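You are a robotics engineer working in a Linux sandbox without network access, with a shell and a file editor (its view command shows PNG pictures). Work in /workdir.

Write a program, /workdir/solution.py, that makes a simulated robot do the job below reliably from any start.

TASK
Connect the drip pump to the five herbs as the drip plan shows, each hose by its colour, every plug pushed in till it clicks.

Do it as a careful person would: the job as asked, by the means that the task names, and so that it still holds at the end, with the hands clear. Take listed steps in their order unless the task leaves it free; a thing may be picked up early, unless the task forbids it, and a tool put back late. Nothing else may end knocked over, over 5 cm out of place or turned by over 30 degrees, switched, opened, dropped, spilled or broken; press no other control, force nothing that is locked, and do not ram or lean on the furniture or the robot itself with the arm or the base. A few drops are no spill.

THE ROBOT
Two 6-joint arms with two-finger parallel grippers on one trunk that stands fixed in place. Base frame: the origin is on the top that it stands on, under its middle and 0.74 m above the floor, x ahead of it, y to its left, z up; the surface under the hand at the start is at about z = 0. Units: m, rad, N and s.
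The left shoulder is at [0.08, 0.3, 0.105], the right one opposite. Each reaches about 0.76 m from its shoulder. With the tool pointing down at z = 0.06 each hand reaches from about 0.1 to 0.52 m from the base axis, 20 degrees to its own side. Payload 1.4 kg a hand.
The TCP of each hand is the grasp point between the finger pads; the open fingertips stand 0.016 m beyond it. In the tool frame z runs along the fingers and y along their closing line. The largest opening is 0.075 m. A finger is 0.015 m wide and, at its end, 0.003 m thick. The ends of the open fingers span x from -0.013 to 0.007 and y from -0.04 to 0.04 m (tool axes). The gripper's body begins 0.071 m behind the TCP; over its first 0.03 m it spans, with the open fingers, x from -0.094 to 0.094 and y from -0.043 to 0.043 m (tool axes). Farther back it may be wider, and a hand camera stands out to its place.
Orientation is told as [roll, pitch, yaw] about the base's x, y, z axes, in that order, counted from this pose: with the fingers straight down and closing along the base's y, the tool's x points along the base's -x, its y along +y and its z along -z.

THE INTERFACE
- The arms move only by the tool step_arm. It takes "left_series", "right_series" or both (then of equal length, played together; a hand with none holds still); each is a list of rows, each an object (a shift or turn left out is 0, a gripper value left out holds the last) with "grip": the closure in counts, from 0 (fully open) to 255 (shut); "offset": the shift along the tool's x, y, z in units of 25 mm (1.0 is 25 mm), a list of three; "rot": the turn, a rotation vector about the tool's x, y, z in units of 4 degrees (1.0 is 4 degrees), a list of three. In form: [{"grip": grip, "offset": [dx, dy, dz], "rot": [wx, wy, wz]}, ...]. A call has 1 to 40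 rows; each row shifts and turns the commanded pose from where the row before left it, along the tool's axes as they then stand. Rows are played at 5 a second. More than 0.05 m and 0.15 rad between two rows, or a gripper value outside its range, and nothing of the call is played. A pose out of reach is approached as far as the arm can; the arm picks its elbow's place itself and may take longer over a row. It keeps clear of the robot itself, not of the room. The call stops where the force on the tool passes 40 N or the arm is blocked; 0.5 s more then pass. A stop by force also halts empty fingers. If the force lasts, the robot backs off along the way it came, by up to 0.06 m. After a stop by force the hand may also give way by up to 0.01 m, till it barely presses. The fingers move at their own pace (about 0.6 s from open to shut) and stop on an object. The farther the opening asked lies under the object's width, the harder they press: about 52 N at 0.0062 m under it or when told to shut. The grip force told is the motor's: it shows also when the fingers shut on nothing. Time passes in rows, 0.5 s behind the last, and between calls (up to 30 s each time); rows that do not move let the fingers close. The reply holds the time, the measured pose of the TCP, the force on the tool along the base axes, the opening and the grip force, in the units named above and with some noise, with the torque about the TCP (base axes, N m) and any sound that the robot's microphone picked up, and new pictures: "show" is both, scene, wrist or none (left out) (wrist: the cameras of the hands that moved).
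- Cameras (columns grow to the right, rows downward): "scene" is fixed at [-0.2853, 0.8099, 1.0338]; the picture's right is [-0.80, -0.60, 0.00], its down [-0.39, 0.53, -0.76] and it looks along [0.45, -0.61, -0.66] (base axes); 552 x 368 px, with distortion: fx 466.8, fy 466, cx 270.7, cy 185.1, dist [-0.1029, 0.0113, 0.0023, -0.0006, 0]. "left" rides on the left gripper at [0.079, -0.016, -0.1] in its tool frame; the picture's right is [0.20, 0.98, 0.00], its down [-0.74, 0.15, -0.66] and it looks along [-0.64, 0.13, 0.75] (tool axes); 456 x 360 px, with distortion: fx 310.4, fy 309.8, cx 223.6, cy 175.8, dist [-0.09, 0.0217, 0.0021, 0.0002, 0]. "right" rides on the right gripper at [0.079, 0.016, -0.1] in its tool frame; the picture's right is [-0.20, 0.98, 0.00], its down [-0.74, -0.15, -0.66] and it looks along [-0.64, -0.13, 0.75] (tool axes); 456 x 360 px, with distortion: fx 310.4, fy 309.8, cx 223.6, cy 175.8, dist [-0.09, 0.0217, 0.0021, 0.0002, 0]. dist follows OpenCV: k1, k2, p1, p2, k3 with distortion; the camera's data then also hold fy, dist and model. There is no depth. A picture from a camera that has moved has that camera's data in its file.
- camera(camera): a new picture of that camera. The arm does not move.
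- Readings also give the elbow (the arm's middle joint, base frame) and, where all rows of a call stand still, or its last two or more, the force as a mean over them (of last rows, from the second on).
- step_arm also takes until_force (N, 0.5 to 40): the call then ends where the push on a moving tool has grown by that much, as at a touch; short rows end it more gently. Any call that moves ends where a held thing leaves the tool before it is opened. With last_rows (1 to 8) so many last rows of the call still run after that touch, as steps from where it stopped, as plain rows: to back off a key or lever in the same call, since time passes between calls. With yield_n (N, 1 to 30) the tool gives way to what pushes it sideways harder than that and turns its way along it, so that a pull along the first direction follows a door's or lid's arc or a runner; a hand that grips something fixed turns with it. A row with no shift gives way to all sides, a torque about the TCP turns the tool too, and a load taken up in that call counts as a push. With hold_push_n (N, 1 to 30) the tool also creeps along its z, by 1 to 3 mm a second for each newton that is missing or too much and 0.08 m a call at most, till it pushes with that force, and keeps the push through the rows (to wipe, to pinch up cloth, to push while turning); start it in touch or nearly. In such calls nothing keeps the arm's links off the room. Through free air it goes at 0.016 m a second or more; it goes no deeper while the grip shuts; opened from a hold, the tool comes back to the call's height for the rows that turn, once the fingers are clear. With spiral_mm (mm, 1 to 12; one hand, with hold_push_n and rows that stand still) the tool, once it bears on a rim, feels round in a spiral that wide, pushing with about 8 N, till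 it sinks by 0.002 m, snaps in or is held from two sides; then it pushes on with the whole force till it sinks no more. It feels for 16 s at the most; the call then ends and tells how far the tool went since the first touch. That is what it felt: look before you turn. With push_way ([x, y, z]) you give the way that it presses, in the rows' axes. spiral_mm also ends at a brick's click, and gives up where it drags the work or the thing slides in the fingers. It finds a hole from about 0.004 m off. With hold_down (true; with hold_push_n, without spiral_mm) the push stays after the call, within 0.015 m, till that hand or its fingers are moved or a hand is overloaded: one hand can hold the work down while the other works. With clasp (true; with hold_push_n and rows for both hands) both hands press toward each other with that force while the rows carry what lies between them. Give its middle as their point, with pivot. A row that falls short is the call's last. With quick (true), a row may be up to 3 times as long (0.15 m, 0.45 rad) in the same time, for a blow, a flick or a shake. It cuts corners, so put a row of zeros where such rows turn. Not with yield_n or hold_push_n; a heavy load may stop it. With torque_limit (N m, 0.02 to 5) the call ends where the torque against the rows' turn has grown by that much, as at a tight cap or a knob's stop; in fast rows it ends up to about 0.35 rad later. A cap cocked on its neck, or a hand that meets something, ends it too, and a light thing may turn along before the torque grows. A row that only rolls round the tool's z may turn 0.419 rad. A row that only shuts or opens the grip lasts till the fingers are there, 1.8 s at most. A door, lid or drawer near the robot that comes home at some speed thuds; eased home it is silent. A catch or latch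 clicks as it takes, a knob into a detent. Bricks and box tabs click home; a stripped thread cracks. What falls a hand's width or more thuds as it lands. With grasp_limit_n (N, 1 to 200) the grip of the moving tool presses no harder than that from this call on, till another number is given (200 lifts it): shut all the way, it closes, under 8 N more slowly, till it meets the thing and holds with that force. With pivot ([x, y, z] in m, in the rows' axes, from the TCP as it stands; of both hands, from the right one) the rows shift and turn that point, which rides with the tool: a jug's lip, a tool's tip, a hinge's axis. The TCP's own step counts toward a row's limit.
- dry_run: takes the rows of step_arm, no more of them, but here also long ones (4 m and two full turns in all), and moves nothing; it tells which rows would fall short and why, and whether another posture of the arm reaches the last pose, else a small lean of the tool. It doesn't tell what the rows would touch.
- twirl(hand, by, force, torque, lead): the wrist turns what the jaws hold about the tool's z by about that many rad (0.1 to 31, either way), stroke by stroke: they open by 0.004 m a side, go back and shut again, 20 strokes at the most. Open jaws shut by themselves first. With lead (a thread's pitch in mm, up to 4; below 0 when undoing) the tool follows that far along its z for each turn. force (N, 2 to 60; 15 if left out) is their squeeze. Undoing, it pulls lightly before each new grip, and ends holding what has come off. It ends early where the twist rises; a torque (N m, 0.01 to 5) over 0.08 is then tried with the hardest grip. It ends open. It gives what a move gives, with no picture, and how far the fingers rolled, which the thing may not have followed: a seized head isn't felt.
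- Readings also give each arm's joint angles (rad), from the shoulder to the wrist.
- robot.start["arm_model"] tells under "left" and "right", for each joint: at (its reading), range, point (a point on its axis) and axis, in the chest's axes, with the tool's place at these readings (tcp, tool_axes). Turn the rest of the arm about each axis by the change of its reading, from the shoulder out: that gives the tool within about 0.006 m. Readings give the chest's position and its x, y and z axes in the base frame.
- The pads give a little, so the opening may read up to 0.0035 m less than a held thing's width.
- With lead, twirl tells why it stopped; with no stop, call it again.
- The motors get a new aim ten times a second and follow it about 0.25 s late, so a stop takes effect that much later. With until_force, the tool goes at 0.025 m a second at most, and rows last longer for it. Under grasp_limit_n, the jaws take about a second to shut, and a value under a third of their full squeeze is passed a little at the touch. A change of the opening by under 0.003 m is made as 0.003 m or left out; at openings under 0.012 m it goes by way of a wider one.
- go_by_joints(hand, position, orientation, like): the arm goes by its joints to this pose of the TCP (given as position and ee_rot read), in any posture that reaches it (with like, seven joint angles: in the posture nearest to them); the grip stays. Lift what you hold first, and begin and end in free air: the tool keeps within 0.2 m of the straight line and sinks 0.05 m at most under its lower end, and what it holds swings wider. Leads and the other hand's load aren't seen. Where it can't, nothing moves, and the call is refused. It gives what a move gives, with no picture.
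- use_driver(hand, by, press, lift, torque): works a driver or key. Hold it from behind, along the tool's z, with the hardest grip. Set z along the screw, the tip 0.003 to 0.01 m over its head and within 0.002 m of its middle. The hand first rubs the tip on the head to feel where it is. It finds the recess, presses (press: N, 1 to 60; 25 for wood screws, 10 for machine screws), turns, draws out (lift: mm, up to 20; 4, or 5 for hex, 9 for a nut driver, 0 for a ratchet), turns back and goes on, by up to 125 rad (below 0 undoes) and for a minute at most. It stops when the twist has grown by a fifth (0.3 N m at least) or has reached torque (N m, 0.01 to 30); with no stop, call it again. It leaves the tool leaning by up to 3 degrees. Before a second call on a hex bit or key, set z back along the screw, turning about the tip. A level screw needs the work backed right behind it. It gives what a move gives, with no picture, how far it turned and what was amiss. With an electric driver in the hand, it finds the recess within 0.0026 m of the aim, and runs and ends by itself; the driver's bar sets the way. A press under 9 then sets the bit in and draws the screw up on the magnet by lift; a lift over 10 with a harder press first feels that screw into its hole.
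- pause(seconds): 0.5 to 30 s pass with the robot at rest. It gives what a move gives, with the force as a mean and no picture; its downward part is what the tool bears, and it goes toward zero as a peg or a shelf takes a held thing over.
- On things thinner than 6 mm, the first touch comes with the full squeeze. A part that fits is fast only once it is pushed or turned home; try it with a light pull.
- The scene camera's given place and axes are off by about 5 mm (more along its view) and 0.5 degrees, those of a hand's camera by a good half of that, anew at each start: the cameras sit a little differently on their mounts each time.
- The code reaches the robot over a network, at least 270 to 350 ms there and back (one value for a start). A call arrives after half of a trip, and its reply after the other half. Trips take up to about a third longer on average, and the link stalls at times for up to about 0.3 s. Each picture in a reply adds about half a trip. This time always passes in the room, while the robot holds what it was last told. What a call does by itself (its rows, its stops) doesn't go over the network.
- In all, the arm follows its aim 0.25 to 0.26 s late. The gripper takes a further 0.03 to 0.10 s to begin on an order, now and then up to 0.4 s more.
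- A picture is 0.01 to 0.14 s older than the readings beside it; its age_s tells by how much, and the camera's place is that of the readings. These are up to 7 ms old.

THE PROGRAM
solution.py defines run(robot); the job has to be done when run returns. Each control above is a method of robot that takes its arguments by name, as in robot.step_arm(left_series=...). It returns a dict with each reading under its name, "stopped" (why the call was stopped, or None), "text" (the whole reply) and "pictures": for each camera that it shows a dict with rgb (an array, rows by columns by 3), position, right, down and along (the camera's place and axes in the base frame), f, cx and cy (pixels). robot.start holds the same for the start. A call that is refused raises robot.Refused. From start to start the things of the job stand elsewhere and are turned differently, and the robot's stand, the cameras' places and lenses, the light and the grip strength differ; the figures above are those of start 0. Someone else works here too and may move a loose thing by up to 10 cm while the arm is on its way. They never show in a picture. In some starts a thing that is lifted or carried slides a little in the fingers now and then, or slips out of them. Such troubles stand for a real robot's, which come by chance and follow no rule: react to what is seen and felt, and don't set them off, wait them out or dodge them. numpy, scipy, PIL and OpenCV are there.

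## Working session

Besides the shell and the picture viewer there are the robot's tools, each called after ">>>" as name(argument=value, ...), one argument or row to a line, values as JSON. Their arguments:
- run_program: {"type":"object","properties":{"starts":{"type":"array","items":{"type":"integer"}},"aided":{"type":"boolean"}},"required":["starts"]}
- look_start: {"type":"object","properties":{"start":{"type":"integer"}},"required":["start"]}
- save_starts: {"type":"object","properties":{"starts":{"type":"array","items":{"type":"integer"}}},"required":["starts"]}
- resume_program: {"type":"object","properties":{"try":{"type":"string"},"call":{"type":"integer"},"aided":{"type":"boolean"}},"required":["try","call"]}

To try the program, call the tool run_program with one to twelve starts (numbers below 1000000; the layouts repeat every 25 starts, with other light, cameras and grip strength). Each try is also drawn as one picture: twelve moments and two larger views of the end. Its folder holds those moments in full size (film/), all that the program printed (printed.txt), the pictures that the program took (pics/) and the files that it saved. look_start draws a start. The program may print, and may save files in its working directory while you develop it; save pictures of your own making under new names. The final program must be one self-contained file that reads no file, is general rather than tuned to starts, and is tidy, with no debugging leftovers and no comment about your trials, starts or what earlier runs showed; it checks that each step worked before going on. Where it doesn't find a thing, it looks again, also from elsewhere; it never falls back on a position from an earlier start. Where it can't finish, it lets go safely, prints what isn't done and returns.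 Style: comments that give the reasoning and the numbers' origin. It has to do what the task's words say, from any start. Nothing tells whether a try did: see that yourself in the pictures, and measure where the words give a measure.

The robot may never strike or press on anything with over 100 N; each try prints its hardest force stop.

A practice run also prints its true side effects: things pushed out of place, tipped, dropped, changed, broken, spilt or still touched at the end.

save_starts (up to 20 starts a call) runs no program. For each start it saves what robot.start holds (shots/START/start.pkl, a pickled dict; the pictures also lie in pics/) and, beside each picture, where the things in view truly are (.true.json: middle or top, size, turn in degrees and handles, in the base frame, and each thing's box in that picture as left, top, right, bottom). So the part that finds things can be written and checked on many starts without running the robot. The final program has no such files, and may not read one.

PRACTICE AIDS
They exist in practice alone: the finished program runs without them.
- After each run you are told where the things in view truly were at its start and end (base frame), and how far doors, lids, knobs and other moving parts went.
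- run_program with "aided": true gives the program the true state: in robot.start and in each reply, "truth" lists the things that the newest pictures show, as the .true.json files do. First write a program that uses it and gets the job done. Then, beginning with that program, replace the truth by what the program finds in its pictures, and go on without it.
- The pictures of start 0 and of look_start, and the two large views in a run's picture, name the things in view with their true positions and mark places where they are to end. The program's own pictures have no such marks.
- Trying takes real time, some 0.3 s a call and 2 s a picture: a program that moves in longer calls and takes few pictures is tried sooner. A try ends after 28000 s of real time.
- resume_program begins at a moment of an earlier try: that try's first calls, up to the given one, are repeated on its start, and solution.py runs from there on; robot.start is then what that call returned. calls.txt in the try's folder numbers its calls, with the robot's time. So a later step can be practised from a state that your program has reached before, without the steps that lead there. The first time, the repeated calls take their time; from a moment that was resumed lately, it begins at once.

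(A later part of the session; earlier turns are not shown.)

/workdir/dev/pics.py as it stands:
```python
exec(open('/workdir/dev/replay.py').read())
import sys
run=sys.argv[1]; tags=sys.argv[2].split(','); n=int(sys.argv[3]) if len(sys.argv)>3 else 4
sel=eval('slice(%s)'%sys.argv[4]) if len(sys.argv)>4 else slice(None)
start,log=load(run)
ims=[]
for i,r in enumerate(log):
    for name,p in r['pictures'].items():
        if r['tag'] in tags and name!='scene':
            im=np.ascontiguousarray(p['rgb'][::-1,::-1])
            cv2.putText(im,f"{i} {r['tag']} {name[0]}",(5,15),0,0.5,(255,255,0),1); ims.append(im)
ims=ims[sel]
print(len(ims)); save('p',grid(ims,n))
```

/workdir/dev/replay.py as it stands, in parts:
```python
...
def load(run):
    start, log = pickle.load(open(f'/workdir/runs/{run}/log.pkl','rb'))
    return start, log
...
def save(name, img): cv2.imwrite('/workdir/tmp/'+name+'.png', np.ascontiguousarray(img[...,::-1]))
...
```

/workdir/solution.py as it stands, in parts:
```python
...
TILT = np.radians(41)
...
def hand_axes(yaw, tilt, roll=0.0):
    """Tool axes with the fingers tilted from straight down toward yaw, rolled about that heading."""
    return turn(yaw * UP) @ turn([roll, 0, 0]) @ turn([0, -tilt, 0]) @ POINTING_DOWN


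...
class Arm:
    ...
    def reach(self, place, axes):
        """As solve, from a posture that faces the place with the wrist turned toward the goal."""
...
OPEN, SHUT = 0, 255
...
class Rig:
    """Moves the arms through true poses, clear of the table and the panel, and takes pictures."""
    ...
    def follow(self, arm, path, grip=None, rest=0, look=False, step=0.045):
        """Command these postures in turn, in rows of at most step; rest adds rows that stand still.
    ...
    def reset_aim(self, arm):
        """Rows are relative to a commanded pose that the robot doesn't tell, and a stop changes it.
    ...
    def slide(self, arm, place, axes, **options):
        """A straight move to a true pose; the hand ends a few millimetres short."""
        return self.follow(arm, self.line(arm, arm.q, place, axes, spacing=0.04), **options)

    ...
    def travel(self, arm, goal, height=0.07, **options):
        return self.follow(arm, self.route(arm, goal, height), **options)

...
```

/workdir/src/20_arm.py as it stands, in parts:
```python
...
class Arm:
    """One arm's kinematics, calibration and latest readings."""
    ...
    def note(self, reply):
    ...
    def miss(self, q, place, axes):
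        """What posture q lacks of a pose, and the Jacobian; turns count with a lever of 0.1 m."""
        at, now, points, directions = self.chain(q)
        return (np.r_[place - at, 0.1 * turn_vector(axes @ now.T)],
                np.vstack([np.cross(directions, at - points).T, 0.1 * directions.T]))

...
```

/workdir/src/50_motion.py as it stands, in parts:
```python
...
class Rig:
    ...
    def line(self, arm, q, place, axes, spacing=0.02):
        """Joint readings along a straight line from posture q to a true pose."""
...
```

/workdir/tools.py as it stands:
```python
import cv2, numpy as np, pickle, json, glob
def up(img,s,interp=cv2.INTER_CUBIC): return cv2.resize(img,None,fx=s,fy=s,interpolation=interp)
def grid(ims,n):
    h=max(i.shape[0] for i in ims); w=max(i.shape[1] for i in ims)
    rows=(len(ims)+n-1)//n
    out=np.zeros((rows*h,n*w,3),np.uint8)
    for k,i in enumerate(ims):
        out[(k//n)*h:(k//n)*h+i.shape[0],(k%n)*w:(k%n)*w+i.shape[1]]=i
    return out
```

```bash
cd /workdir && python dev/pics.py 018_start0 low,aligned,pushed,away 4 0,12 && cat > tmp/j.py <<'E'
exec(open('/workdir/dev/replay.py').read())
import sys
start,log=load(sys.argv[1]); a,b=int(sys.argv[2]),int(sys.argv[3]); k=int(sys.argv[4]); name=('left','right')[k]
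arm=Arm(start,name); pq=None
for i in range(a,b):
    r=log[i]; arm.note(r); c=r['commands'][k]
    if pq is not None and not np.allclose(c,pc): print(i,r['tag'][:7].ljust(7),'dc',np.round((c-pc)*1000,1),'dq',np.round((arm.q-pq)*1000,1),'lag',np.round((c-arm.q)*1000,1))
    pq,pc=arm.q,c
E
python tmp/j.py 018_start0 30 50 0; python tmp/j.py 018_start0 64 82 1;  python tmp/j.py 018_start0 98 118 0
```

```text
12
31 hover1  dc [ 1939.6  1575.8 -1613.   -232.7  -182.8  -281. ] dq [ 1936.9  1575.8 -1612.5  -226.9  -178.3  -285.2] lag [ -4.6  -6.    4.2 -15.  -13.9  -9.3]
32 hover2  dc [   0.9  -13.5  167.7 -176.4   17.5   26.6] dq [  -2.6  -11.8  155.1 -167.3    1.9   10.1] lag [ -1.1  -7.6  16.8 -24.2   1.8   7.1]
33 hover2  dc [ 3.5 -4.4 12.6 -9.2 -0.3  0.4] dq [  2.7  -3.2  23.  -18.5   0.3   1.5] lag [ -0.2  -8.9   6.4 -14.9   1.1   6.1]
35 down    dc [  -4.7  -27.3  132.  -103.6  -18.3   -3.5] dq [  -2.1  -43.2  158.6 -124.2   -6.5    0.5] lag [ -2.9   7.  -20.3   5.7 -10.7   2. ]
36 down    dc [  5.3  26.9 -37.7  38.6  19.9  -4.1] dq [  2.3  23.4 -40.5  19.9   1.3  -0.9] lag [  0.2  10.5 -17.4  24.4   7.9  -1.2]
37 down    dc [ -4.9 -18.5  24.9   0.7   2.6  -3.2] dq [-2.9 -1.6 -2.8 19.9  6.5 -1.4] lag [-1.8 -6.4 10.3  5.2  4.  -2.9]
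39 lifted  dc [   3.9  158.8 -457.9  394.7   -7.1    3.7] dq [   3.4  110.5 -366.3  341.7   -3.7   -0.1] lag [ -0.8  42.3 -82.1  59.   -0.5  -0.2]
40 pre     dc [ -42.1 -585.   996.  -230.   867.6 1261.2] dq [ -44.2 -545.2  919.3 -167.   856.4 1246.8] lag [ 1.3  2.5 -5.4 -4.  10.8 14.2]
41 low     dc [-13.8  29.8  15.7 -58.5   5.1  -2.4] dq [-12.   29.1   6.6 -54.    5.3   2.8] lag [-0.6  3.2  3.7 -8.5 10.5  9.1]
42 low     dc [ -1.8 -13.3   9.1  -4.5  -0.3  -5.2] dq [ -0.6  -5.8  17.4 -16.3   3.3  -2.4] lag [-1.8 -4.3 -4.6  3.2  6.9  6.3]
44 aligned dc [ -0.9 -53.4  64.7 -70.5  58.3 -53.4] dq [  0.  -49.   55.  -59.6  53.4 -39.4] lag [-2.8 -8.6  5.  -7.7 11.8 -7.7]
45 aligned dc [ -0.9  -4.3   9.6 -10.9   4.6  -5.6] dq [-0.4 -2.7  7.4 -7.2  5.2 -5.7] lag [ -3.3 -10.2   7.2 -11.4  11.2  -7.5]
47 pushed  dc [-18.9  12.4 -19.3 -25.3  13.8 -17.4] dq [-17.3   0.6  -2.2 -19.1   6.9 -14.4] lag [ -4.8   1.6  -9.9 -17.6  18.2 -10.6]
48 pushed  dc [ -9.9   4.6 -12.6 -21.   24.3  -9.7] dq [ -4.8   3.3 -14.8  15.9  -8.5 -13.8] lag [ -9.9   3.   -7.8 -54.6  51.   -6.4]
49 pushed  dc [ -3.9   0.2   1.1 -33.   38.4   3.1] dq [-1.2  0.6 -0.6  0.8  3.4  0.5] lag [-12.6   2.6  -6.  -88.4  86.   -3.8]
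65 hover2  dc [  29.6   81.    76.3 -163.3   52.1   40.3] dq [  32.7   85.8   69.  -156.1   39.2   24.7] lag [  8.1  -5.1  17.7 -15.4  13.7  -2.5]
67 down    dc [-13.5  30.3  63.8 -95.9 -33.  -33. ] dq [ -13.8   26.3   59.1 -106.4  -19.5  -15.1] lag [  8.4  -1.1  22.5  -5.    0.2 -20.5]
68 down    dc [ 8.3  4.   4.8 28.5 18.5 -1.9] dq [  6.6  -0.8  11.  -17.7   0.4  -6.9] lag [ 10.1   3.7  16.3  41.2  18.2 -15.5]
69 down    dc [ -6.3   4.9 -17.2  28.2   2.1   4.9] dq [ -3.1   2.8 -10.3  14.4   2.3   1.1] lag [  7.    5.8   9.4  55.   18.  -11.7]
71 lifted  dc [  -6.1 -105.  -170.   224.7  -18.2   15.5] dq [  -6.6  -84.  -170.2  261.7   -9.1    5.6] lag [  8.6 -17.8  14.4  15.5   1.4   1.9]
72 pre     dc [-267.7  -71.4  153.1   79.5  763.2  947.1] dq [-269.2  -82.2  155.4  113.9  736.8  948.3] lag [ 10.1  -7.   12.2 -18.8  27.8   0.7]
73 low     dc [ -7.6  30.3  31.6 -85.   18.5 -33.2] dq [ -5.1  33.4  28.3 -82.   25.1 -16.5] lag [  7.7 -10.2  15.4 -21.8  21.2 -16.1]
75 aligned dc [-58.7   1.5 -54.8  34.6 -67.4 -62.3] dq [-60.7   0.7 -50.1  11.1 -50.5 -59.9] lag [  9.6  -9.4  10.8   1.7   4.3 -18.4]
76 aligned dc [ 6.   0.8 17.3  5.5 -0.9 -2.3] dq [ 5.4  2.2  9.   5.1  0.5 -5. ] lag [ 10.2 -10.8  19.1   2.1   2.9 -15.8]
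77 aligned dc [ -7.4 -12.4 -13.7   0.4  -1.4   2.7] dq [-5.2 -5.6 -7.6  5.4 -1.9 -0.7] lag [  8.  -17.6  13.   -2.9   3.5 -12.4]
78 aligned dc [  5.8  15.2  15.9 -23.    0.5   3.3] dq [ 5.8 11.5  9.7 -7.   0.8  1.7] lag [  8.  -14.   19.2 -18.9   3.2 -10.8]
80 pushed  dc [-21.7  17.4 -18.3 -41.3   7.4 -14.8] dq [-22.5  13.7 -10.2 -18.5 -14.4  -9.7] lag [  8.8 -10.3  11.  -41.7  25.  -15.9]
81 pushed  dc [  0.4  -0.7   1.  -39.1  32.3  -3.4] dq [ 0.7  4.1 -6.   5.3  3.7 -0.7] lag [  8.4 -15.1  18.1 -86.1  53.6 -18.6]
100 down    dc [  5.7  34.7  50.5 -93.   30.1  36.4] dq [ -0.1  28.   46.8 -66.5   4.3  14.8] lag [ 19.3 -16.6  42.1 -44.6 -15.1   4.9]
101 down    dc [  5.8   6.7   3.8 -26.6   9.8   5.6] dq [ 1.6  0.3  2.  -2.8  2.   1.2] lag [ 23.5 -10.2  43.9 -68.4  -7.3   9.2]
102 down    dc [  4.2   6.4   1.8 -23.8   7.8   4.4] dq [ 1.9  0.5  2.1 -3.5  5.8  7.3] lag [ 25.8  -4.3  43.7 -88.7  -5.3   6.3]
104 lifted  dc [ -23.5  -79.3 -209.3  323.3    7.4   -9.2] dq [ -13.   -68.4 -195.5  292.5   23.1   -1.2] lag [ 11.6 -24.7  20.1  18.5 -22.3  -5.6]
105 pre     dc [-1684.4  -672.4   846.9  -245.5    -1.4    30.3] dq [-1691.6  -746.    893.4  -211.5    -8.2    48.1] lag [ 18.8  48.9 -26.4 -15.6 -15.5 -23.4]
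106 low     dc [  32.9  114.1  -17.1 -102.7   -9.7  -20.8] dq [  39.4  111.4   -5.1 -110.1   -0.7  -12. ] lag [ 12.3  51.6 -38.3  -8.1 -24.5 -32.1]
107 low     dc [-14.5   2.8  -0.9  25.4  -7.6  -3.9] dq [-17.   -0.   -1.    3.6 -13.   -7.6] lag [ 14.8  54.5 -38.3  13.7 -19.2 -28.4]
108 low     dc [10.5  2.8  0.   3.9 21.4  3.7] dq [ 8.5  2.6 -0.3  2.8  8.6 -0.2] lag [ 16.8  54.7 -38.   14.8  -6.4 -24.4]
110 aligned dc [-29.7  25.7 -70.8  59.6 -51.9 -36.7] dq [-34.3  28.9 -72.1  58.6 -42.2 -35.9] lag [ 21.4  51.5 -36.8  15.9 -16.1 -25.2]
111 aligned dc [ 12.6 -14.2  12.3   1.1  22.3   3. ] dq [21.2 -7.7  7.6  4.6 17.   1.3] lag [ 12.8  45.  -32.1  12.3 -10.8 -23.5]
112 aligned dc [-16.6  15.5 -17.3 -21.6 -26.7   1.7] dq [-16.4   7.3  -5.8 -10.8 -12.9  -1.4] lag [ 12.6  53.2 -43.6   1.5 -24.6 -20.5]
113 aligned dc [  7.8 -13.8  -0.5  25.3  18.1   3.1] dq [ 3.3 -5.9 -7.1 10.5  0.8  0.3] lag [ 17.   45.2 -37.1  16.3  -7.3 -17.7]
115 pushed  dc [  9.1  29.3 -29.9 -27.1   0.9   9.2] dq [ 12.8  22.1 -30.8  18.5  13.5   6.2] lag [ 13.4  52.5 -36.3 -29.3 -19.9 -14.7]
116 pushed  dc [ -2.4  -3.2   3.  -53.7 -15.2   2.3] dq [-4.6  2.4  3.7 -8.5 -3.  -0.2] lag [ 15.5  46.9 -36.9 -74.5 -32.1 -12.2]
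117 pushed  dc [ -3.9  -3.2   3.8 -54.2 -18.2  -1.1] dq [-0.1 -2.1  1.  -3.  -4.7 -0.6] lag [  11.7   45.8  -34.2 -125.6  -45.6  -12.8]
```

View /workdir/tmp/p.png

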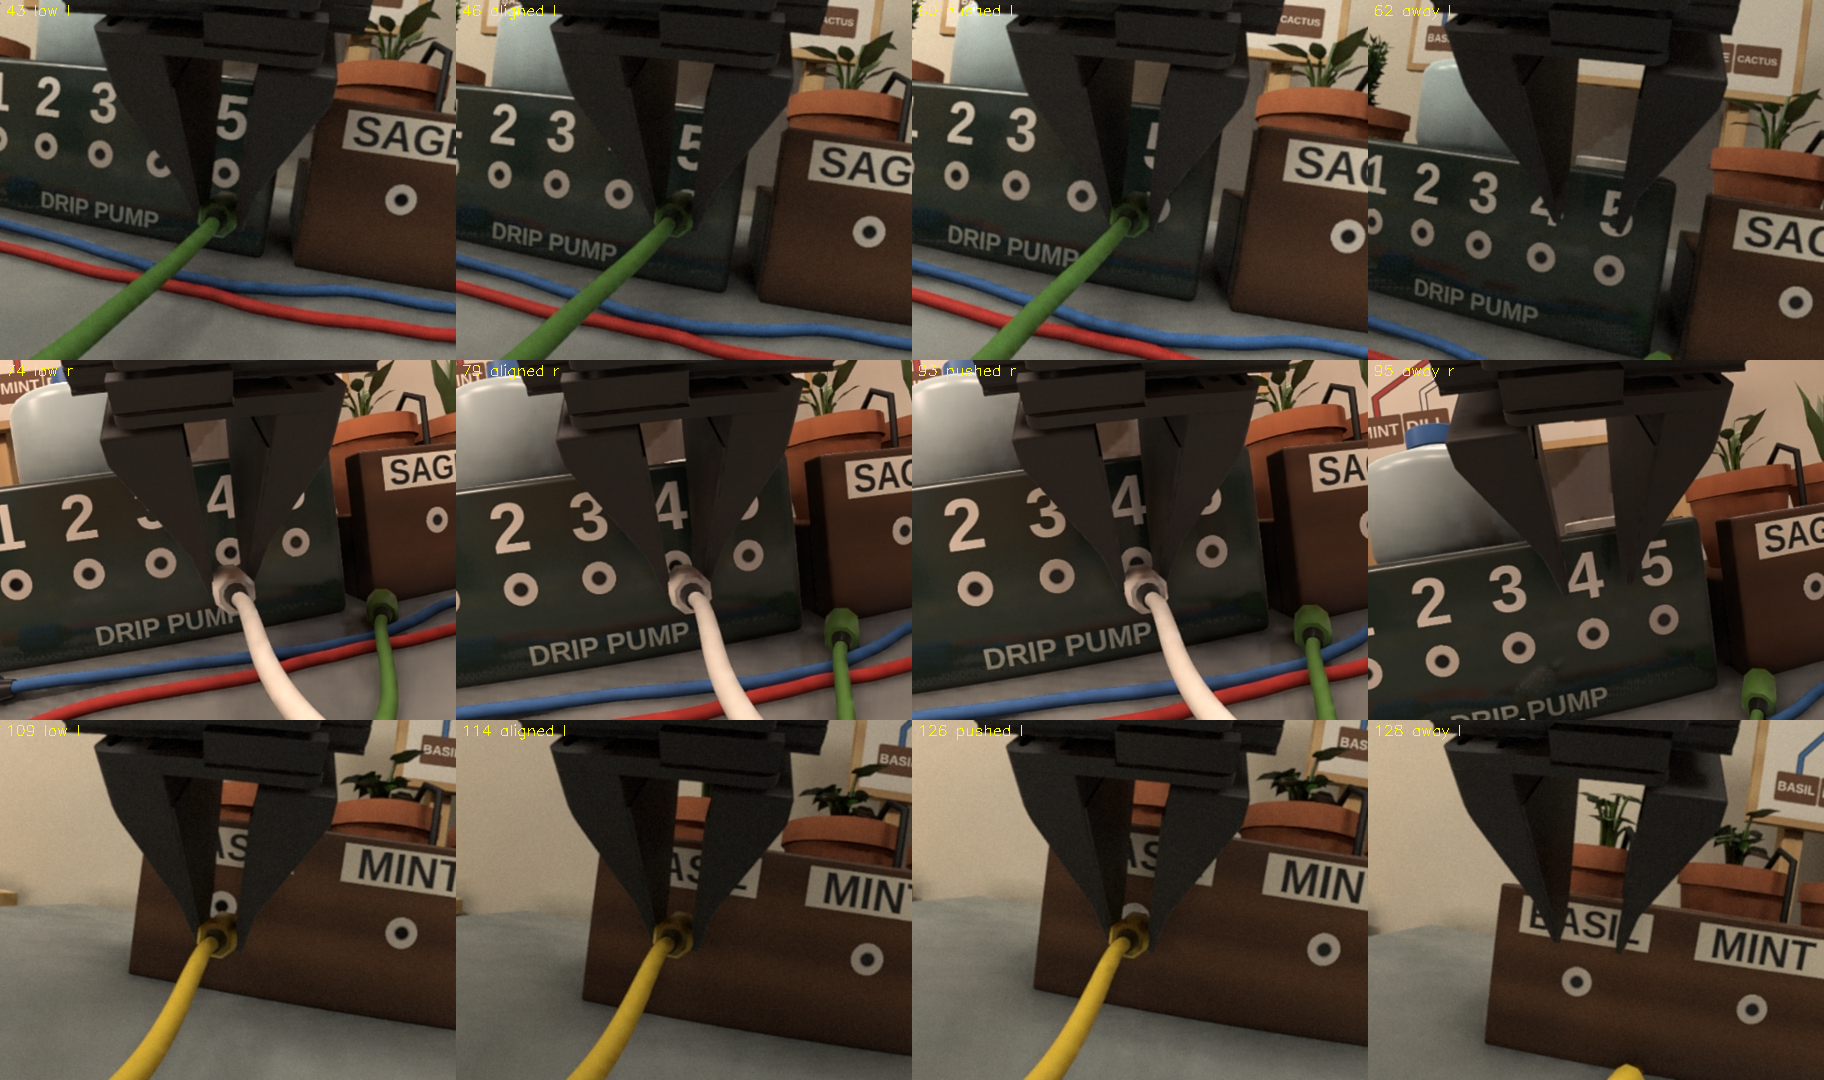

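```bash
cd /workdir && cat > dev/t6.py <<'E'
def run(robot):
    rig = Rig(robot)
    rnd = np.random.default_rng(1)
    try:
        for arm in rig.arms:
            rig.slide(arm, np.array([0.27, 0.28 * arm.side, 0.16]), hand_axes(0, np.radians(12)), rest=2)
            rig.reset_aim(arm)
        for arm, y in ((rig.arms[0], 0.3), (rig.arms[1], 0.03)):
            q0, _ = arm.reach(np.array([0.33, y, 0.1]), hand_axes(0, TILT))
            rig.tag = 'go'
            rig.travel(arm, q0, rest=2, grip=SHUT)
            for i in range(24):
                rig.tag = 'step'
                rig.follow(arm, [q0 + rnd.normal(size=6) * [0.006, 0.009, 0.009, 0.016, 0.016, 0.016]], rest=(0, 2, 2)[i % 3])
                if i % 3 < 2:
                    rig.tag = 'rest'
                    rig.follow(arm, [])
    finally:
        pickle.dump((robot.start, rig.log), open('log.pkl', 'wb'))
E
cat src/[1-5]*.py dev/t6.py > solution.py; python -c "import solution"
```

```text
(no output)
```

>>> run_program(
  starts=[0,1,3,5,11,14],
)

```text
start 0: the program ran to its end; ended at 110 s after 86 calls; force stops 0; side effects: none; picture: runs/019_start0/film.png
truly, at the start (base frame, m): blue hose middle [0.397, -0.14, 0.004]; blue plug middle [0.401, -0.375, 0.008], turned 39.0 degrees; yellow hose middle [0.17, 0.051, 0.004]; yellow plug middle [0.205, 0.283, 0.008], turned 23.0 degrees; yellow plug middle [0.136, -0.181, 0.008], turned 41.0 degrees; red hose middle [0.372, -0.038, 0.004]; red plug middle [0.364, 0.196, 0.008], turned 111.0 degrees; red plug middle [0.381, -0.272, 0.008], turned 20.0 degrees; white hose middle [0.224, -0.104, 0.004]; white plug middle [0.238, 0.13, 0.008], turned 12.0 degrees; white plug middle [0.211, -0.339, 0.008], turned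 6.0 degrees; green hose middle [0.32, -0.032, 0.004]; green plug middle [0.305, 0.202, 0.008], turned 11.0 degrees; green plug middle [0.333, -0.267, 0.008], turned 15.0 degrees
truly, at the end (base frame, m): blue hose middle [0.397, -0.14, 0.004]; blue plug middle [0.393, 0.094, 0.008], turned 40.0 degrees; yellow hose middle [0.17, 0.051, 0.004]; yellow plug middle [0.205, 0.283, 0.008], turned 23.0 degrees; yellow plug middle [0.136, -0.181, 0.008], turned 41.0 degrees; red hose middle [0.372, -0.038, 0.004]; red plug middle [0.364, 0.196, 0.008], turned 111.0 degrees; red plug middle [0.381, -0.272, 0.008], turned 20.0 degrees; white hose middle [0.224, -0.104, 0.004]; white plug middle [0.238, 0.13, 0.008], turned 12.0 degrees; white plug middle [0.211, -0.339, 0.008], turned 6.0 degrees; green hose middle [0.32, -0.032, 0.004]; green plug middle [0.305, 0.202, 0.008], turned 11.0 degrees; green plug middle [0.333, -0.267, 0.008], turned 15.0 degrees

start 1: the program ran to its end; ended at 109 s after 86 calls; force stops 0; side effects: none; picture: runs/019_start1/film.png
truly, at the start (base frame, m): blue hose middle [0.296, -0.087, 0.006]; blue plug middle [0.273, 0.145, 0.008], turned 2.0 degrees; blue plug middle [0.346, -0.316, 0.008], turned -166.0 degrees; yellow hose middle [0.177, 0.143, 0.006]; yellow plug middle [0.257, 0.364, 0.008], turned -22.0 degrees; yellow plug middle [0.091, -0.075, 0.008], turned 158.0 degrees; red hose middle [0.331, -0.059, 0.004]; red plug middle [0.374, 0.171, 0.008], turned 108.0 degrees; red plug middle [0.273, -0.286, 0.008], turned 51.0 degrees; white hose middle [0.197, 0.007, 0.004]; white plug middle [0.234, -0.224, 0.008], turned 26.0 degrees; green hose middle [0.339, 0.084, 0.006]; green plug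 middle [0.308, 0.315, 0.008], turned 3.0 degrees; green plug middle [0.411, -0.137, 0.008], turned -69.0 degrees
truly, at the end (base frame, m): blue hose middle [0.296, -0.087, 0.006]; yellow hose middle [0.177, 0.143, 0.006]; yellow plug middle [0.257, 0.364, 0.008], turned -22.0 degrees; yellow plug middle [0.091, -0.075, 0.008], turned 158.0 degrees; red hose middle [0.331, -0.059, 0.004]; red plug middle [0.374, 0.171, 0.008], turned 108.0 degrees; red plug middle [0.273, -0.286, 0.008], turned 51.0 degrees; white hose middle [0.197, 0.007, 0.004]; white plug middle [0.152, 0.237, 0.008], turned 84.0 degrees; white plug middle [0.234, -0.224, 0.008], turned 26.0 degrees; green hose middle [0.339, 0.084, 0.006]; green plug middle [0.308, 0.315, 0.008], turned 3.0 degrees; green plug middle [0.411, -0.137, 0.008], turned -69.0 degrees

start 3: the program ran to its end; ended at 113 s after 86 calls; force stops 0; side effects: none; picture: runs/019_start3/film.png
truly, at the start (base frame, m): blue hose middle [0.289, 0.034, 0.004]; blue plug middle [0.293, 0.268, 0.008], turned 60.0 degrees; blue plug middle [0.286, -0.201, 0.008], turned 47.0 degrees; yellow hose middle [0.181, 0.044, 0.004]; yellow plug middle [0.225, 0.275, 0.008], turned 21.0 degrees; yellow plug middle [0.139, -0.187, 0.008], turned 39.0 degrees; red hose middle [0.348, 0.067, 0.006]; red plug middle [0.381, 0.297, 0.008], turned 125.0 degrees; red plug middle [0.265, -0.148, 0.008], turned -124.0 degrees; white hose middle [0.21, -0.152, 0.004]; white plug middle [0.226, 0.082, 0.008], turned 11.0 degrees; white plug middle [0.194, -0.386, 0.008], turned 5.0 degrees; green hose middle [0.338, -0.1, 0.004]; green plug middle [0.374, -0.332, 0.008], turned 45.0 degrees
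truly, at the end (base frame, m): blue hose middle [0.289, 0.034, 0.004]; blue plug middle [0.293, 0.268, 0.008], turned 60.0 degrees; yellow hose middle [0.181, 0.044, 0.004]; yellow plug middle [0.225, 0.275, 0.008], turned 21.0 degrees; yellow plug middle [0.139, -0.187, 0.008], turned 39.0 degrees; red hose middle [0.348, 0.067, 0.006]; red plug middle [0.381, 0.297, 0.008], turned 125.0 degrees; white hose middle [0.21, -0.152, 0.004]; white plug middle [0.226, 0.082, 0.008], turned 11.0 degrees; white plug middle [0.194, -0.386, 0.008], turned 5.0 degrees; green hose middle [0.338, -0.1, 0.004]; green plug middle [0.326, 0.133, 0.008], turned 22.0 degrees

start 5: the program ran to its end; ended at 105 s after 86 calls; force stops 0; side effects: none; picture: runs/019_start5/film.png
truly, at the start (base frame, m): blue hose middle [0.323, 0.145, 0.004]; blue plug middle [0.318, 0.379, 0.008], turned 39.0 degrees; blue plug middle [0.328, -0.09, 0.008], turned 74.0 degrees; yellow hose middle [0.16, 0.091, 0.004]; yellow plug middle [0.179, 0.325, 0.008], turned 27.0 degrees; yellow plug middle [0.141, -0.143, 0.008], turned 45.0 degrees; red hose middle [0.375, 0.06, 0.004]; red plug middle [0.367, 0.294, 0.008], turned 59.0 degrees; red plug middle [0.384, -0.175, 0.008], turned 57.0 degrees; white hose middle [0.229, -0.031, 0.004]; white plug middle [0.24, 0.204, 0.008], turned 12.0 degrees; white plug middle [0.218, -0.265, 0.008], turned 7.0 degrees; green hose middle [0.304, -0.04, 0.006]; green plug middle [0.35, 0.19, 0.008], turned -102.0 degrees; green plug middle [0.277, -0.273, 0.008], turned 161.0 degrees
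truly, at the end (base frame, m): blue hose middle [0.323, 0.145, 0.004]; blue plug middle [0.318, 0.379, 0.008], turned 39.0 degrees; blue plug middle [0.328, -0.09, 0.008], turned 74.0 degrees; yellow hose middle [0.16, 0.091, 0.004]; yellow plug middle [0.179, 0.325, 0.008], turned 27.0 degrees; yellow plug middle [0.141, -0.143, 0.008], turned 45.0 degrees; red hose middle [0.375, 0.06, 0.004]; red plug middle [0.367, 0.294, 0.008], turned 59.0 degrees; red plug middle [0.384, -0.175, 0.008], turned 57.0 degrees; white hose middle [0.229, -0.031, 0.004]; white plug middle [0.24, 0.204, 0.008], turned 12.0 degrees; green hose middle [0.304, -0.04, 0.006]; green plug middle [0.35, 0.19, 0.008], turned -102.0 degrees; green plug middle [0.277, -0.273, 0.008], turned 161.0 degrees

start 11: the program ran to its end; ended at 110 s after 86 calls; force stops 0; side effects: none; picture: runs/019_start11/film.png
truly, at the start (base frame, m): blue hose middle [0.267, 0.004, 0.004]; blue plug middle [0.263, 0.238, 0.008], turned 40.0 degrees; blue plug middle [0.272, -0.23, 0.008], turned 39.0 degrees; yellow hose middle [0.153, -0.035, 0.004]; yellow plug middle [0.156, 0.199, 0.008], turned 31.0 degrees; yellow plug middle [0.15, -0.27, 0.008], turned 49.0 degrees; red hose middle [0.371, 0.079, 0.004]; red plug middle [0.364, 0.313, 0.008], turned 111.0 degrees; red plug middle [0.379, -0.156, 0.008], turned 19.0 degrees; white hose middle [0.205, 0.116, 0.004]; white plug middle [0.172, 0.349, 0.008], turned 23.0 degrees; white plug middle [0.238, -0.116, 0.008], turned 17.0 degrees; green hose middle [0.298, 0.098, 0.004]; green plug middle [0.282, 0.332, 0.008], turned 11.0 degrees; green plug middle [0.312, -0.136, 0.008], turned 16.0 degrees
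truly, at the end (base frame, m): blue hose middle [0.267, 0.004, 0.004]; blue plug middle [0.272, -0.23, 0.008], turned 39.0 degrees; yellow hose middle [0.153, -0.035, 0.004]; yellow plug middle [0.156, 0.199, 0.008], turned 31.0 degrees; yellow plug middle [0.15, -0.27, 0.008], turned 49.0 degrees; red hose middle [0.371, 0.079, 0.004]; red plug middle [0.364, 0.313, 0.008], turned 111.0 degrees; red plug middle [0.379, -0.156, 0.008], turned 19.0 degrees; white hose middle [0.205, 0.116, 0.004]; white plug middle [0.172, 0.349, 0.008], turned 23.0 degrees; white plug middle [0.238, -0.116, 0.008], turned 17.0 degrees; green hose middle [0.298, 0.098, 0.004]; green plug middle [0.282, 0.332, 0.008], turned 11.0 degrees; green plug middle [0.312, -0.136, 0.008], turned 16.0 degrees

start 14: the program ran to its end; ended at 109 s after 86 calls; force stops 0; side effects: none; picture: runs/019_start14/film.png
truly, at the start (base frame, m): blue hose middle [0.294, -0.106, 0.006]; blue plug middle [0.365, -0.327, 0.008], turned 19.0 degrees; yellow hose middle [0.151, -0.083, 0.004]; yellow plug middle [0.138, 0.151, 0.008], turned 61.0 degrees; yellow plug middle [0.166, -0.317, 0.008], turned 148.0 degrees; red hose middle [0.384, 0.026, 0.023]; red plug middle [0.367, 0.25, 0.008], turned 20.0 degrees; red plug middle [0.468, -0.138, 0.123], turned 112.0 degrees; white hose middle [0.203, -0.004, 0.004]; white plug middle [0.252, 0.225, 0.008], turned 8.0 degrees; white plug middle [0.14, -0.23, 0.008], turned -110.0 degrees; green hose middle [0.349, -0.066, 0.006]; green plug middle [0.388, 0.165, 0.008], turned -7.0 degrees; green plug middle [0.277, -0.289, 0.008], turned 157.0 degrees
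truly, at the end (base frame, m): blue hose middle [0.294, -0.106, 0.006]; blue plug middle [0.268, 0.125, 0.01], turned -129.0 degrees; yellow hose middle [0.151, -0.083, 0.004]; yellow plug middle [0.166, -0.317, 0.008], turned 148.0 degrees; red hose middle [0.384, 0.026, 0.023]; red plug middle [0.367, 0.25, 0.008], turned 20.0 degrees; red plug middle [0.468, -0.138, 0.123], turned 112.0 degrees; white hose middle [0.203, -0.004, 0.004]; white plug middle [0.14, -0.23, 0.008], turned -110.0 degrees; green hose middle [0.349, -0.066, 0.006]; green plug middle [0.388, 0.165, 0.008], turned -7.0 degrees; green plug middle [0.277, -0.289, 0.008], turned 157.0 degrees
```

```bash
ls -la --time-style=full-iso /workdir/runs/019_start*/log.pkl
```

```text
-rw-r--r-- 1 agent agent 1827493 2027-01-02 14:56:31.261534255 +0000 /workdir/runs/019_start0/log.pkl
-rw-r--r-- 1 agent agent 1827354 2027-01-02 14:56:48.083633046 +0000 /workdir/runs/019_start1/log.pkl
-rw-r--r-- 1 agent agent 1827197 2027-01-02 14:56:31.329534257 +0000 /workdir/runs/019_start11/log.pkl
-rw-r--r-- 1 agent agent 1827241 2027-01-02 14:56:47.784185374 +0000 /workdir/runs/019_start14/log.pkl
-rw-r--r-- 1 agent agent 1827050 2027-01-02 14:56:32.691137484 +0000 /workdir/runs/019_start3/log.pkl
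-rw-r--r-- 1 agent agent 1827628 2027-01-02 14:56:26.893534095 +0000 /workdir/runs/019_start5/log.pkl
```

```bash
cd /workdir && cat > tmp/sys.py <<'E'
exec(open('/workdir/dev/replay.py').read())
import matplotlib; matplotlib.use('Agg'); import matplotlib.pyplot as plt
fig,ax=plt.subplots(6,6,figsize=(18,12))
for row,s in enumerate((0,1,3,5,11,14)):
    start,log=load(f'019_start{s}')
    for k,name in enumerate(('left','right')):
        arm=Arm(start,name); Q=[];C=[];T=[]
        for i,r in enumerate(log):
            if r['tag'] in('step','rest') and (i<45)==(k==0):
                arm.note(r); Q.append(arm.q); C.append(r['commands'][k]); T.append(r['tag'])
        Q=np.array(Q)*1000;C=np.array(C)*1000
        fin=[i for i in range(len(T)) if i==len(T)-1 or T[i+1]=='step']
        for j in range(6):
            dc=np.diff(C[fin,j]); lag=(C-Q)[fin,j][1:]; dq=np.diff(Q[fin,j])
            ax[row,j].plot(dq,lag,'o',ms=4); ax[row,j].grid(True); ax[row,j].set_ylim(-20,20)
        if s==0:
            for i in range(15): print(T[i],'dc',np.round(C[i]-C[i-1],1),'dq',np.round(Q[i]-Q[i-1],1),'lag',np.round(C[i]-Q[i],1))
plt.tight_layout(); plt.savefig('tmp/p.png',dpi=80)
E
python tmp/sys.py
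```

```text
Traceback (most recent call last):
  File "/workdir/tmp/sys.py", line 2, in <module>
    import matplotlib; matplotlib.use('Agg'); import matplotlib.pyplot as plt
    ^^^^^^^^^^^^^^^^^
ModuleNotFoundError: No module named 'matplotlib'
```

```bash
cd /workdir && cat > tmp/sysid.py <<'E'
exec(open('/workdir/dev/replay.py').read())
img=np.full((6*170,6*260,3),255,np.uint8)
for row,s in enumerate((0,1,3,5,11,14)):
    start,log=load(f'019_start{s}')
    for k,name in enumerate(('left','right')):
        arm=Arm(start,name); Q=[];C=[];T=[]
        for i,r in enumerate(log):
            if r['tag'] in('step','rest') and (i<45)==(k==0):
                arm.note(r); Q.append(arm.q); C.append(r['commands'][k]); T.append(r['tag'])
        Q=np.array(Q)*1000;C=np.array(C)*1000
        fin=[i for i in range(len(T)) if i==len(T)-1 or T[i+1]=='step']
        out=[]
        for j in range(6):
            dc=np.diff(C[fin,j]); lag=(C-Q)[fin,j][1:]; dq=np.diff(Q[fin,j])
            ox,oy=j*260+130,row*170+85
            cv2.line(img,(ox-120,oy),(ox+120,oy),(150,150,150)); cv2.line(img,(ox,oy-80),(ox,oy+80),(150,150,150))
            for t in (-10,10): cv2.line(img,(ox-120,oy-4*t),(ox+120,oy-4*t),(225,225,225))
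            for a,b in zip(dq,lag): cv2.circle(img,(int(ox+np.clip(a*3,-125,125)),int(oy-b*4)),2,(255,0,0) if k else (0,0,255),-1)
            out.append((lag[dq>2].mean()-lag[dq<-2].mean())/2)
        print(s,name,np.round(out,1))
        if s==0:
            for i in range(1,15): print(T[i],'dc',np.round(C[i]-C[i-1],1),'dq',np.round(Q[i]-Q[i-1],1),'lag',np.round(C[i]-Q[i],1))
save('p',img)
E
rm tmp/sys.py; python tmp/sysid.py
```

```text
0 left [ 0.4 -0.   1.7  9.4  6.8  6.5]
rest dc [0. 0. 0. 0. 0. 0.] dq [ 0.5 -0.3  2.1 -4.8  0.6 -0.4] lag [  4.3   4.2   1.  -12.5   8.4   5.8]
step dc [ -5.3  -2.2   0.3  25.6 -14.    1.6] dq [-6.5 -1.8 -0.1  6.9 -5.3 -0.3] lag [ 5.5  3.8  1.4  6.2 -0.4  7.8]
rest dc [0. 0. 0. 0. 0. 0.] dq [0. 0. 0. 0. 0. 0.] lag [ 5.5  3.8  1.4  6.2 -0.4  7.8]
step dc [ -1.2  -6.7  -7.6   4.9   0.2 -13.4] dq [ 3.3  1.7 -8.8  7.1  0.8 -1.3] lag [ 1.  -4.6  2.6  4.  -1.  -4.4]
step dc [ -0.3  -0.8   4.4 -14.   20.1  20.8] dq [ 1.9 -2.7  1.2 -0.4 14.4  8.1] lag [-1.2 -2.7  5.9 -9.6  4.7  8.3]
rest dc [0. 0. 0. 0. 0. 0.] dq [-1.3  0.1  0.4 -0.4  0.8 -0.2] lag [ 0.1 -2.8  5.5 -9.2  3.8  8.5]
step dc [-11.6 -14.7  -1.6  -2.3 -17.3 -12.6] dq [ -9.5 -13.2   0.3  -1.1  -0.6   0.3] lag [ -2.   -4.3   3.6 -10.4 -12.9  -4.4]
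rest dc [0. 0. 0. 0. 0. 0.] dq [0. 0. 0. 0. 0. 0.] lag [ -2.   -4.3   3.6 -10.4 -12.9  -4.4]
step dc [29.   7.  -1.8 39.4  6.9  7.1] dq [23.8  1.8 -0.2 22.4 -2.3  2.2] lag [ 3.2  0.8  1.9  6.7 -3.7  0.5]
step dc [-15.8  -4.8   4.9 -30.9 -30.  -21.5] dq [ -9.7  -1.2   0.6  -6.5 -22.5 -11.7] lag [ -3.   -2.8   6.2 -17.8 -11.2  -9.4]
rest dc [0. 0. 0. 0. 0. 0.] dq [ 0.8  0.1  1.5 -4.6 -1.5 -1.6] lag [ -3.8  -2.9   4.8 -13.3  -9.7  -7.8]
step dc [ 2.7  6.3 -2.4 -0.2 20.2  2.8] dq [-2.6 -5.3  5.6 -2.3  4.3  0.3] lag [  1.5   8.7  -3.2 -11.1   6.2  -5.3]
rest dc [0. 0. 0. 0. 0. 0.] dq [ 0.2  0.9 -0.8 -0.1 -1.2 -1.3] lag [  1.2   7.8  -2.4 -11.1   7.4  -4. ]
step dc [  4.   16.5   3.8 -14.6  11.1   0.1] dq [  2.4  20.1   2.7 -14.8   6.    1. ] lag [  2.8   4.3  -1.3 -10.9  12.6  -4.9]
0 right [ 0.4  0.9 -0.2  7.7 10.4  6.8]
rest dc [0. 0. 0. 0. 0. 0.] dq [-0.9 -0.6  2.9 -0.   1.5 -1.6] lag [ -2.6  -3.1  -6.   -2.9   9.6 -10.3]
step dc [  1.9  -1.5  -7.4 -21.2 -10.8  44.6] dq [ -1.7   0.4 -15.  -13.5  -1.3  24.8] lag [  1.1  -5.1   1.5 -10.6   0.1   9.5]
rest dc [0. 0. 0. 0. 0. 0.] dq [0. 0. 0. 0. 0. 0.] lag [  1.1  -5.1   1.5 -10.6   0.1   9.5]
step dc [-12.1   6.8  -9.7  14.4  20.6 -29.8] dq [-12.9   0.6  -6.2   1.8   8.1 -17.2] lag [ 1.9  1.1 -2.   1.9 12.7 -3.1]
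step dc [ 3.3  0.6 25.5 10.6 17.2  7.1] dq [ 1.3 -2.6 33.1  0.2 14.  -0.1] lag [ 3.9  4.3 -9.6 12.4 15.8  4.2]
rest dc [0. 0. 0. 0. 0. 0.] dq [-0.7 -0.4  0.2 -0.3 -0.3 -0.8] lag [ 4.6  4.7 -9.8 12.7 16.1  5. ]
step dc [  0.2  -3.2  -7.   -8.9 -32.   -0.6] dq [ 4.8  1.5 -8.3  1.7 -1.9  2. ] lag [  0.    0.   -8.5   2.1 -14.    2.4]
rest dc [0. 0. 0. 0. 0. 0.] dq [0. 0. 0. 0. 0. 0.] lag [  0.    0.   -8.5   2.1 -14.    2.4]
step dc [ -6.5   8.6  -4.5 -20.5  10.7  18.3] dq [ -5.3   6.3  -5.8 -12.7  -1.   11.6] lag [-1.2  2.4 -7.2 -5.7 -2.3  9.1]
step dc [ 13.   -6.   -3.2  64.7   3.9 -39.3] dq [  8.3   0.8 -15.   42.6  -0.1 -19.2] lag [  3.5  -4.4   4.6  16.5   1.6 -11. ]
rest dc [0. 0. 0. 0. 0. 0.] dq [ 0.6 -0.8 -0.4  8.3 -0.2 -4.4] lag [ 2.9 -3.6  5.   8.1  1.8 -6.5]
step dc [ -7.6  -0.7  -5.6 -43.2 -21.4  37.8] dq [ -5.3  -2.9   5.2 -29.3  -9.8  22.7] lag [ 0.5 -1.4 -5.8 -5.8 -9.8  8.6]
rest dc [0. 0. 0. 0. 0. 0.] dq [ 0.1  0.4 -0.1 -0.2  0.1  0.1] lag [ 0.4 -1.8 -5.6 -5.6 -9.9  8.4]
step dc [ 10.5 -25.2  14.4 -28.6  25.1 -16.9] dq [ 10.4 -18.7   1.2 -19.8   5.8   0.4] lag [  0.4  -8.3   7.5 -14.4   9.4  -8.9]
1 left [-0.2  0.6  1.2  8.2  7.4  7.9]
1 right [ 0.8  2.5 -0.7  6.9  8.4  6.9]
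3 left [1.3 0.3 0.5 8.3 7.1 6.5]
3 right [ 1.   4.2  0.2  7.4 10.1  5.4]
5 left [-0.5  1.4  0.9  8.5  5.   6.7]
5 right [ 0.7  2.6  1.1  5.7 11.1  7.9]
11 left [-0.2 -0.1  1.5  7.4  4.9  6.5]
11 right [ 0.3  3.4 -0.5  4.8  8.8  8.3]
14 left [-0.3  0.5  3.   8.1  6.8  8.2]
14 right [ 1.   3.4  1.8  6.9 10.4  7.3]
```

```bash
cd /workdir && cat > tmp/sysid2.py <<'E'
exec(open('/workdir/dev/replay.py').read())
D={}
for k,name in enumerate(('left','right')):
  for s in (0,1,3,5,11,14):
        start,log=load(f'019_start{s}')
        arm=Arm(start,name); Q=[];C=[];T=[]
        for i,r in enumerate(log):
            if r['tag'] in('step','rest') and (i<45)==(k==0):
                arm.note(r); Q.append(arm.q); C.append(r['commands'][k]); T.append(r['tag'])
        Q=np.array(Q)*1000;C=np.array(C)*1000
        fin=[i for i in range(len(T)) if i==len(T)-1 or T[i+1]=='step']
        D[k,s]=(Q[fin],C[fin],arm.miss(arm.q,*arm.read)[1])
for k in (0,1):
    L=np.array([D[k,s][1]-D[k,s][0] for s in (0,1,3,5,11,14)]); L-=L.mean(1,keepdims=True)
    print('total sd',np.round(L.std((0,1)),1),'sd between starts',np.round(L.std(0).mean(0),1))
    J=D[k,0][2]
    X=L@J.T
    print('cart sd',np.round(X.std((0,1)),2),'between',np.round(X.std(0).mean(0),2))
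    print('corr\n',np.round(np.corrcoef((L-L.mean(0)).reshape(-1,6).T),2))
    for j in range(3): print(np.round(L[:,:14,j],1))
E
python tmp/sysid2.py
```

```text
total sd [3.  3.  3.3 8.3 7.3 7. ] sd between starts [2.4 2.3 2.4 2.2 3.  2.1]
cart sd [1.63 1.1  1.26 0.63 0.8  0.7 ] between [0.57 0.46 0.67 0.2  0.24 0.21]
corr
 [[ 1.    0.05  0.04 -0.13  0.72  0.53]
 [ 0.05  1.   -0.53 -0.11  0.09  0.05]
 [ 0.04 -0.53  1.   -0.32  0.05 -0.05]
 [-0.13 -0.11 -0.32  1.   -0.03 -0.05]
 [ 0.72  0.09  0.05 -0.03  1.    0.49]
 [ 0.53  0.05 -0.05 -0.05  0.49  1.  ]]
[[ 5.5  6.7  2.2  1.3 -0.8  4.3 -2.6  2.4  4.  -3.  -1.1 -3.3 -5.  -1.4]
 [ 2.4 -4.4  2.2  1.1  1.2  0.2 -1.6  0.8  1.7  1.9  0.7  1.6 -2.1 -3.1]
 [ 4.4 -2.   4.4 -0.3 -5.   6.3 -3.7 -1.7  2.1 -3.7  1.3  0.4 -6.7 -1.5]
 [-2.  -0.5 -0.5  2.7  0.5 -1.2  0.3 -5.2 -0.6  1.7 -1.1 -0.1 -5.5  0.3]
 [ 0.1 -0.9  0.3  0.1  2.1  0.4  0.6 -3.9 -5.2  1.2  1.4  0.3 -1.6  1. ]
 [ 5.5  5.7  7.6  5.   0.1  3.3  0.1 -0.3 -7.9 -6.7 -4.6 -2.4 -2.6  2. ]]
[[ 6.2  5.8 -2.6 -0.9 -2.4  2.8 -0.9  9.8  6.2  4.5  4.8  4.2  1.6 -3.8]
 [ 1.7  1.  -4.9 -0.5 -0.4  2.1 -1.9  2.  -1.6  0.1  1.3  0.2 -1.2 -2.2]
 [-0.5  1.3  0.8  0.7  1.3  6.2 -1.8  3.8  4.   2.1 -2.1 -1.   1.9 -4. ]
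 [ 4.   3.8  3.5 -1.2 -2.3  4.2 -1.4  1.4  0.9 -3.6  1.4  0.5  1.  -3.6]
 [ 2.6  4.7  1.3  1.5 -1.4 -1.1 -1.4 -0.8 -0.4 -1.5  0.5  0.4 -3.6 -1. ]
 [ 0.1 -1.   0.6 -0.2 -3.   3.2 -3.8 -7.2  1.3 -3.9  4.   6.3  4.9  6. ]]
[[-1.1 -0.7  0.5  3.4  1.5 -0.2  2.7 -4.5 -3.4  1.4 -6.5 -6.9 -3.1  2. ]
 [ 1.   1.2 -0.  -0.4 -1.8 -3.1  2.3 -1.2  3.   1.1 -2.1 -1.2  1.6  2.5]
 [ 0.4  1.  -5.1 -2.  -4.4 -6.1 -0.7 -3.6 -4.  -2.5  2.  -2.8  1.3  3.7]
 [-1.6 -4.7 -5.8  3.5 -0.  -0.2  3.5 -0.4  1.2  5.  -2.4 -1.1  0.1  4.1]
 [ 3.7 -0.6 -1.7  1.  -0.8  2.8  4.5 -0.4  3.7  2.8 -0.2  0.2  3.  -1.3]
 [ 1.  -2.4 -5.5 -0.7 -1.8 -4.3  1.4 -0.2  1.8  4.3 -6.  -6.   1.9  3.9]]
total sd [1.7 3.9 4.7 7.6 8.9 7.4] sd between starts [1.3 2.2 3.9 3.1 2.  2.1]
cart sd [1.42 1.7  1.51 0.99 0.89 0.57] between [0.55 0.69 0.69 0.24 0.2  0.15]
corr
 [[ 1.   -0.    0.    0.11  0.5   0.54]
 [-0.    1.   -0.78  0.43  0.05  0.23]
 [ 0.   -0.78  1.   -0.65 -0.02 -0.27]
 [ 0.11  0.43 -0.65  1.    0.04  0.41]
 [ 0.5   0.05 -0.02  0.04  1.    0.29]
 [ 0.54  0.23 -0.27  0.41  0.29  1.  ]]
[[-2.9  0.8  1.6  4.3 -0.3 -1.5  2.6  0.1  0.1  0.5  0.4  2.2  0.4 -0.7]
 [-1.1  1.3 -1.6 -1.4 -1.3 -2.2  0.6 -0.   0.8 -0.2 -1.7  2.3  0.8  1.2]
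 [ 2.8  2.  -0.2  0.1  0.4 -0.6  1.7 -1.4  0.8 -1.1 -0.2  1.3 -0.9 -1.5]
 [ 1.4  1.   0.7  0.5  0.3  0.3  2.8  1.2  3.1  1.7 -1.5  0.2 -1.6 -2.8]
 [-0.6  0.5 -1.2  1.4 -1.4 -1.3  1.2 -0.5 -1.4 -1.4 -2.6 -0.  -1.2 -1. ]
 [ 1.9  2.9 -2.1  1.   1.  -2.1  3.1  0.6  4.1  1.3 -0.4  0.6  0.9 -1.3]]
[[-2.5 -4.4  1.7  5.4  0.6  3.  -3.  -1.2 -7.7 -2.9  2.3 -0.5  1.9  4. ]
 [ 3.3  3.  -1.4  0.1 -2.6  1.3 -2.3 -3.4 -4.5  5.   0.8 -1.8 -0.2  1. ]
 [-2.  -4.5  0.2  2.1 -0.6  2.3 -3.  -2.6 -4.5  3.3  6.7  2.7  6.3  5.5]
 [ 1.1  1.   4.8  3.1 -1.2 -1.7 -2.1 -2.  -5.2 -0.3  1.7 -2.5 -0.5  0.5]
 [-9.7 -8.9 -3.4  3.7  0.2  4.2 -0.8  0.1 -6.   4.4  4.4  0.2  4.2  3.7]
 [-5.5 -4.3  1.1  1.4 -0.4  4.  -7.8 -5.2 -6.8  4.7  9.6  3.5  3.9  4. ]]
[[ -4.    3.5   0.   -7.8  -6.5  -5.2   7.1  -3.6   9.5  11.7  -2.1   3.9   2.   -2.5]
 [ -2.4   1.    5.3   1.    4.7   0.5  -2.2  -0.7   0.8  -2.1  -2.3  -0.5   1.5  -2. ]
 [  5.7   7.    0.8  -0.9  -1.1  -1.3   0.5   2.8  -0.3   1.6  -8.8  -4.1  -6.5  -6.6]
 [ -4.   -4.9  -7.4  -0.2  -0.    5.5  -2.7  -1.2   3.8   6.2  -0.1   1.1  -3.1   0.8]
 [ 11.4   6.2   3.9 -12.   -3.8  -4.   -5.6  -3.8   2.2   4.7   0.3   6.1  -0.4  -2.3]
 [  0.7  -2.6   1.8  -0.   -3.9  -5.7   8.9   0.4   2.6  -3.4 -13.5  -2.3  -1.1  -3.2]]
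```

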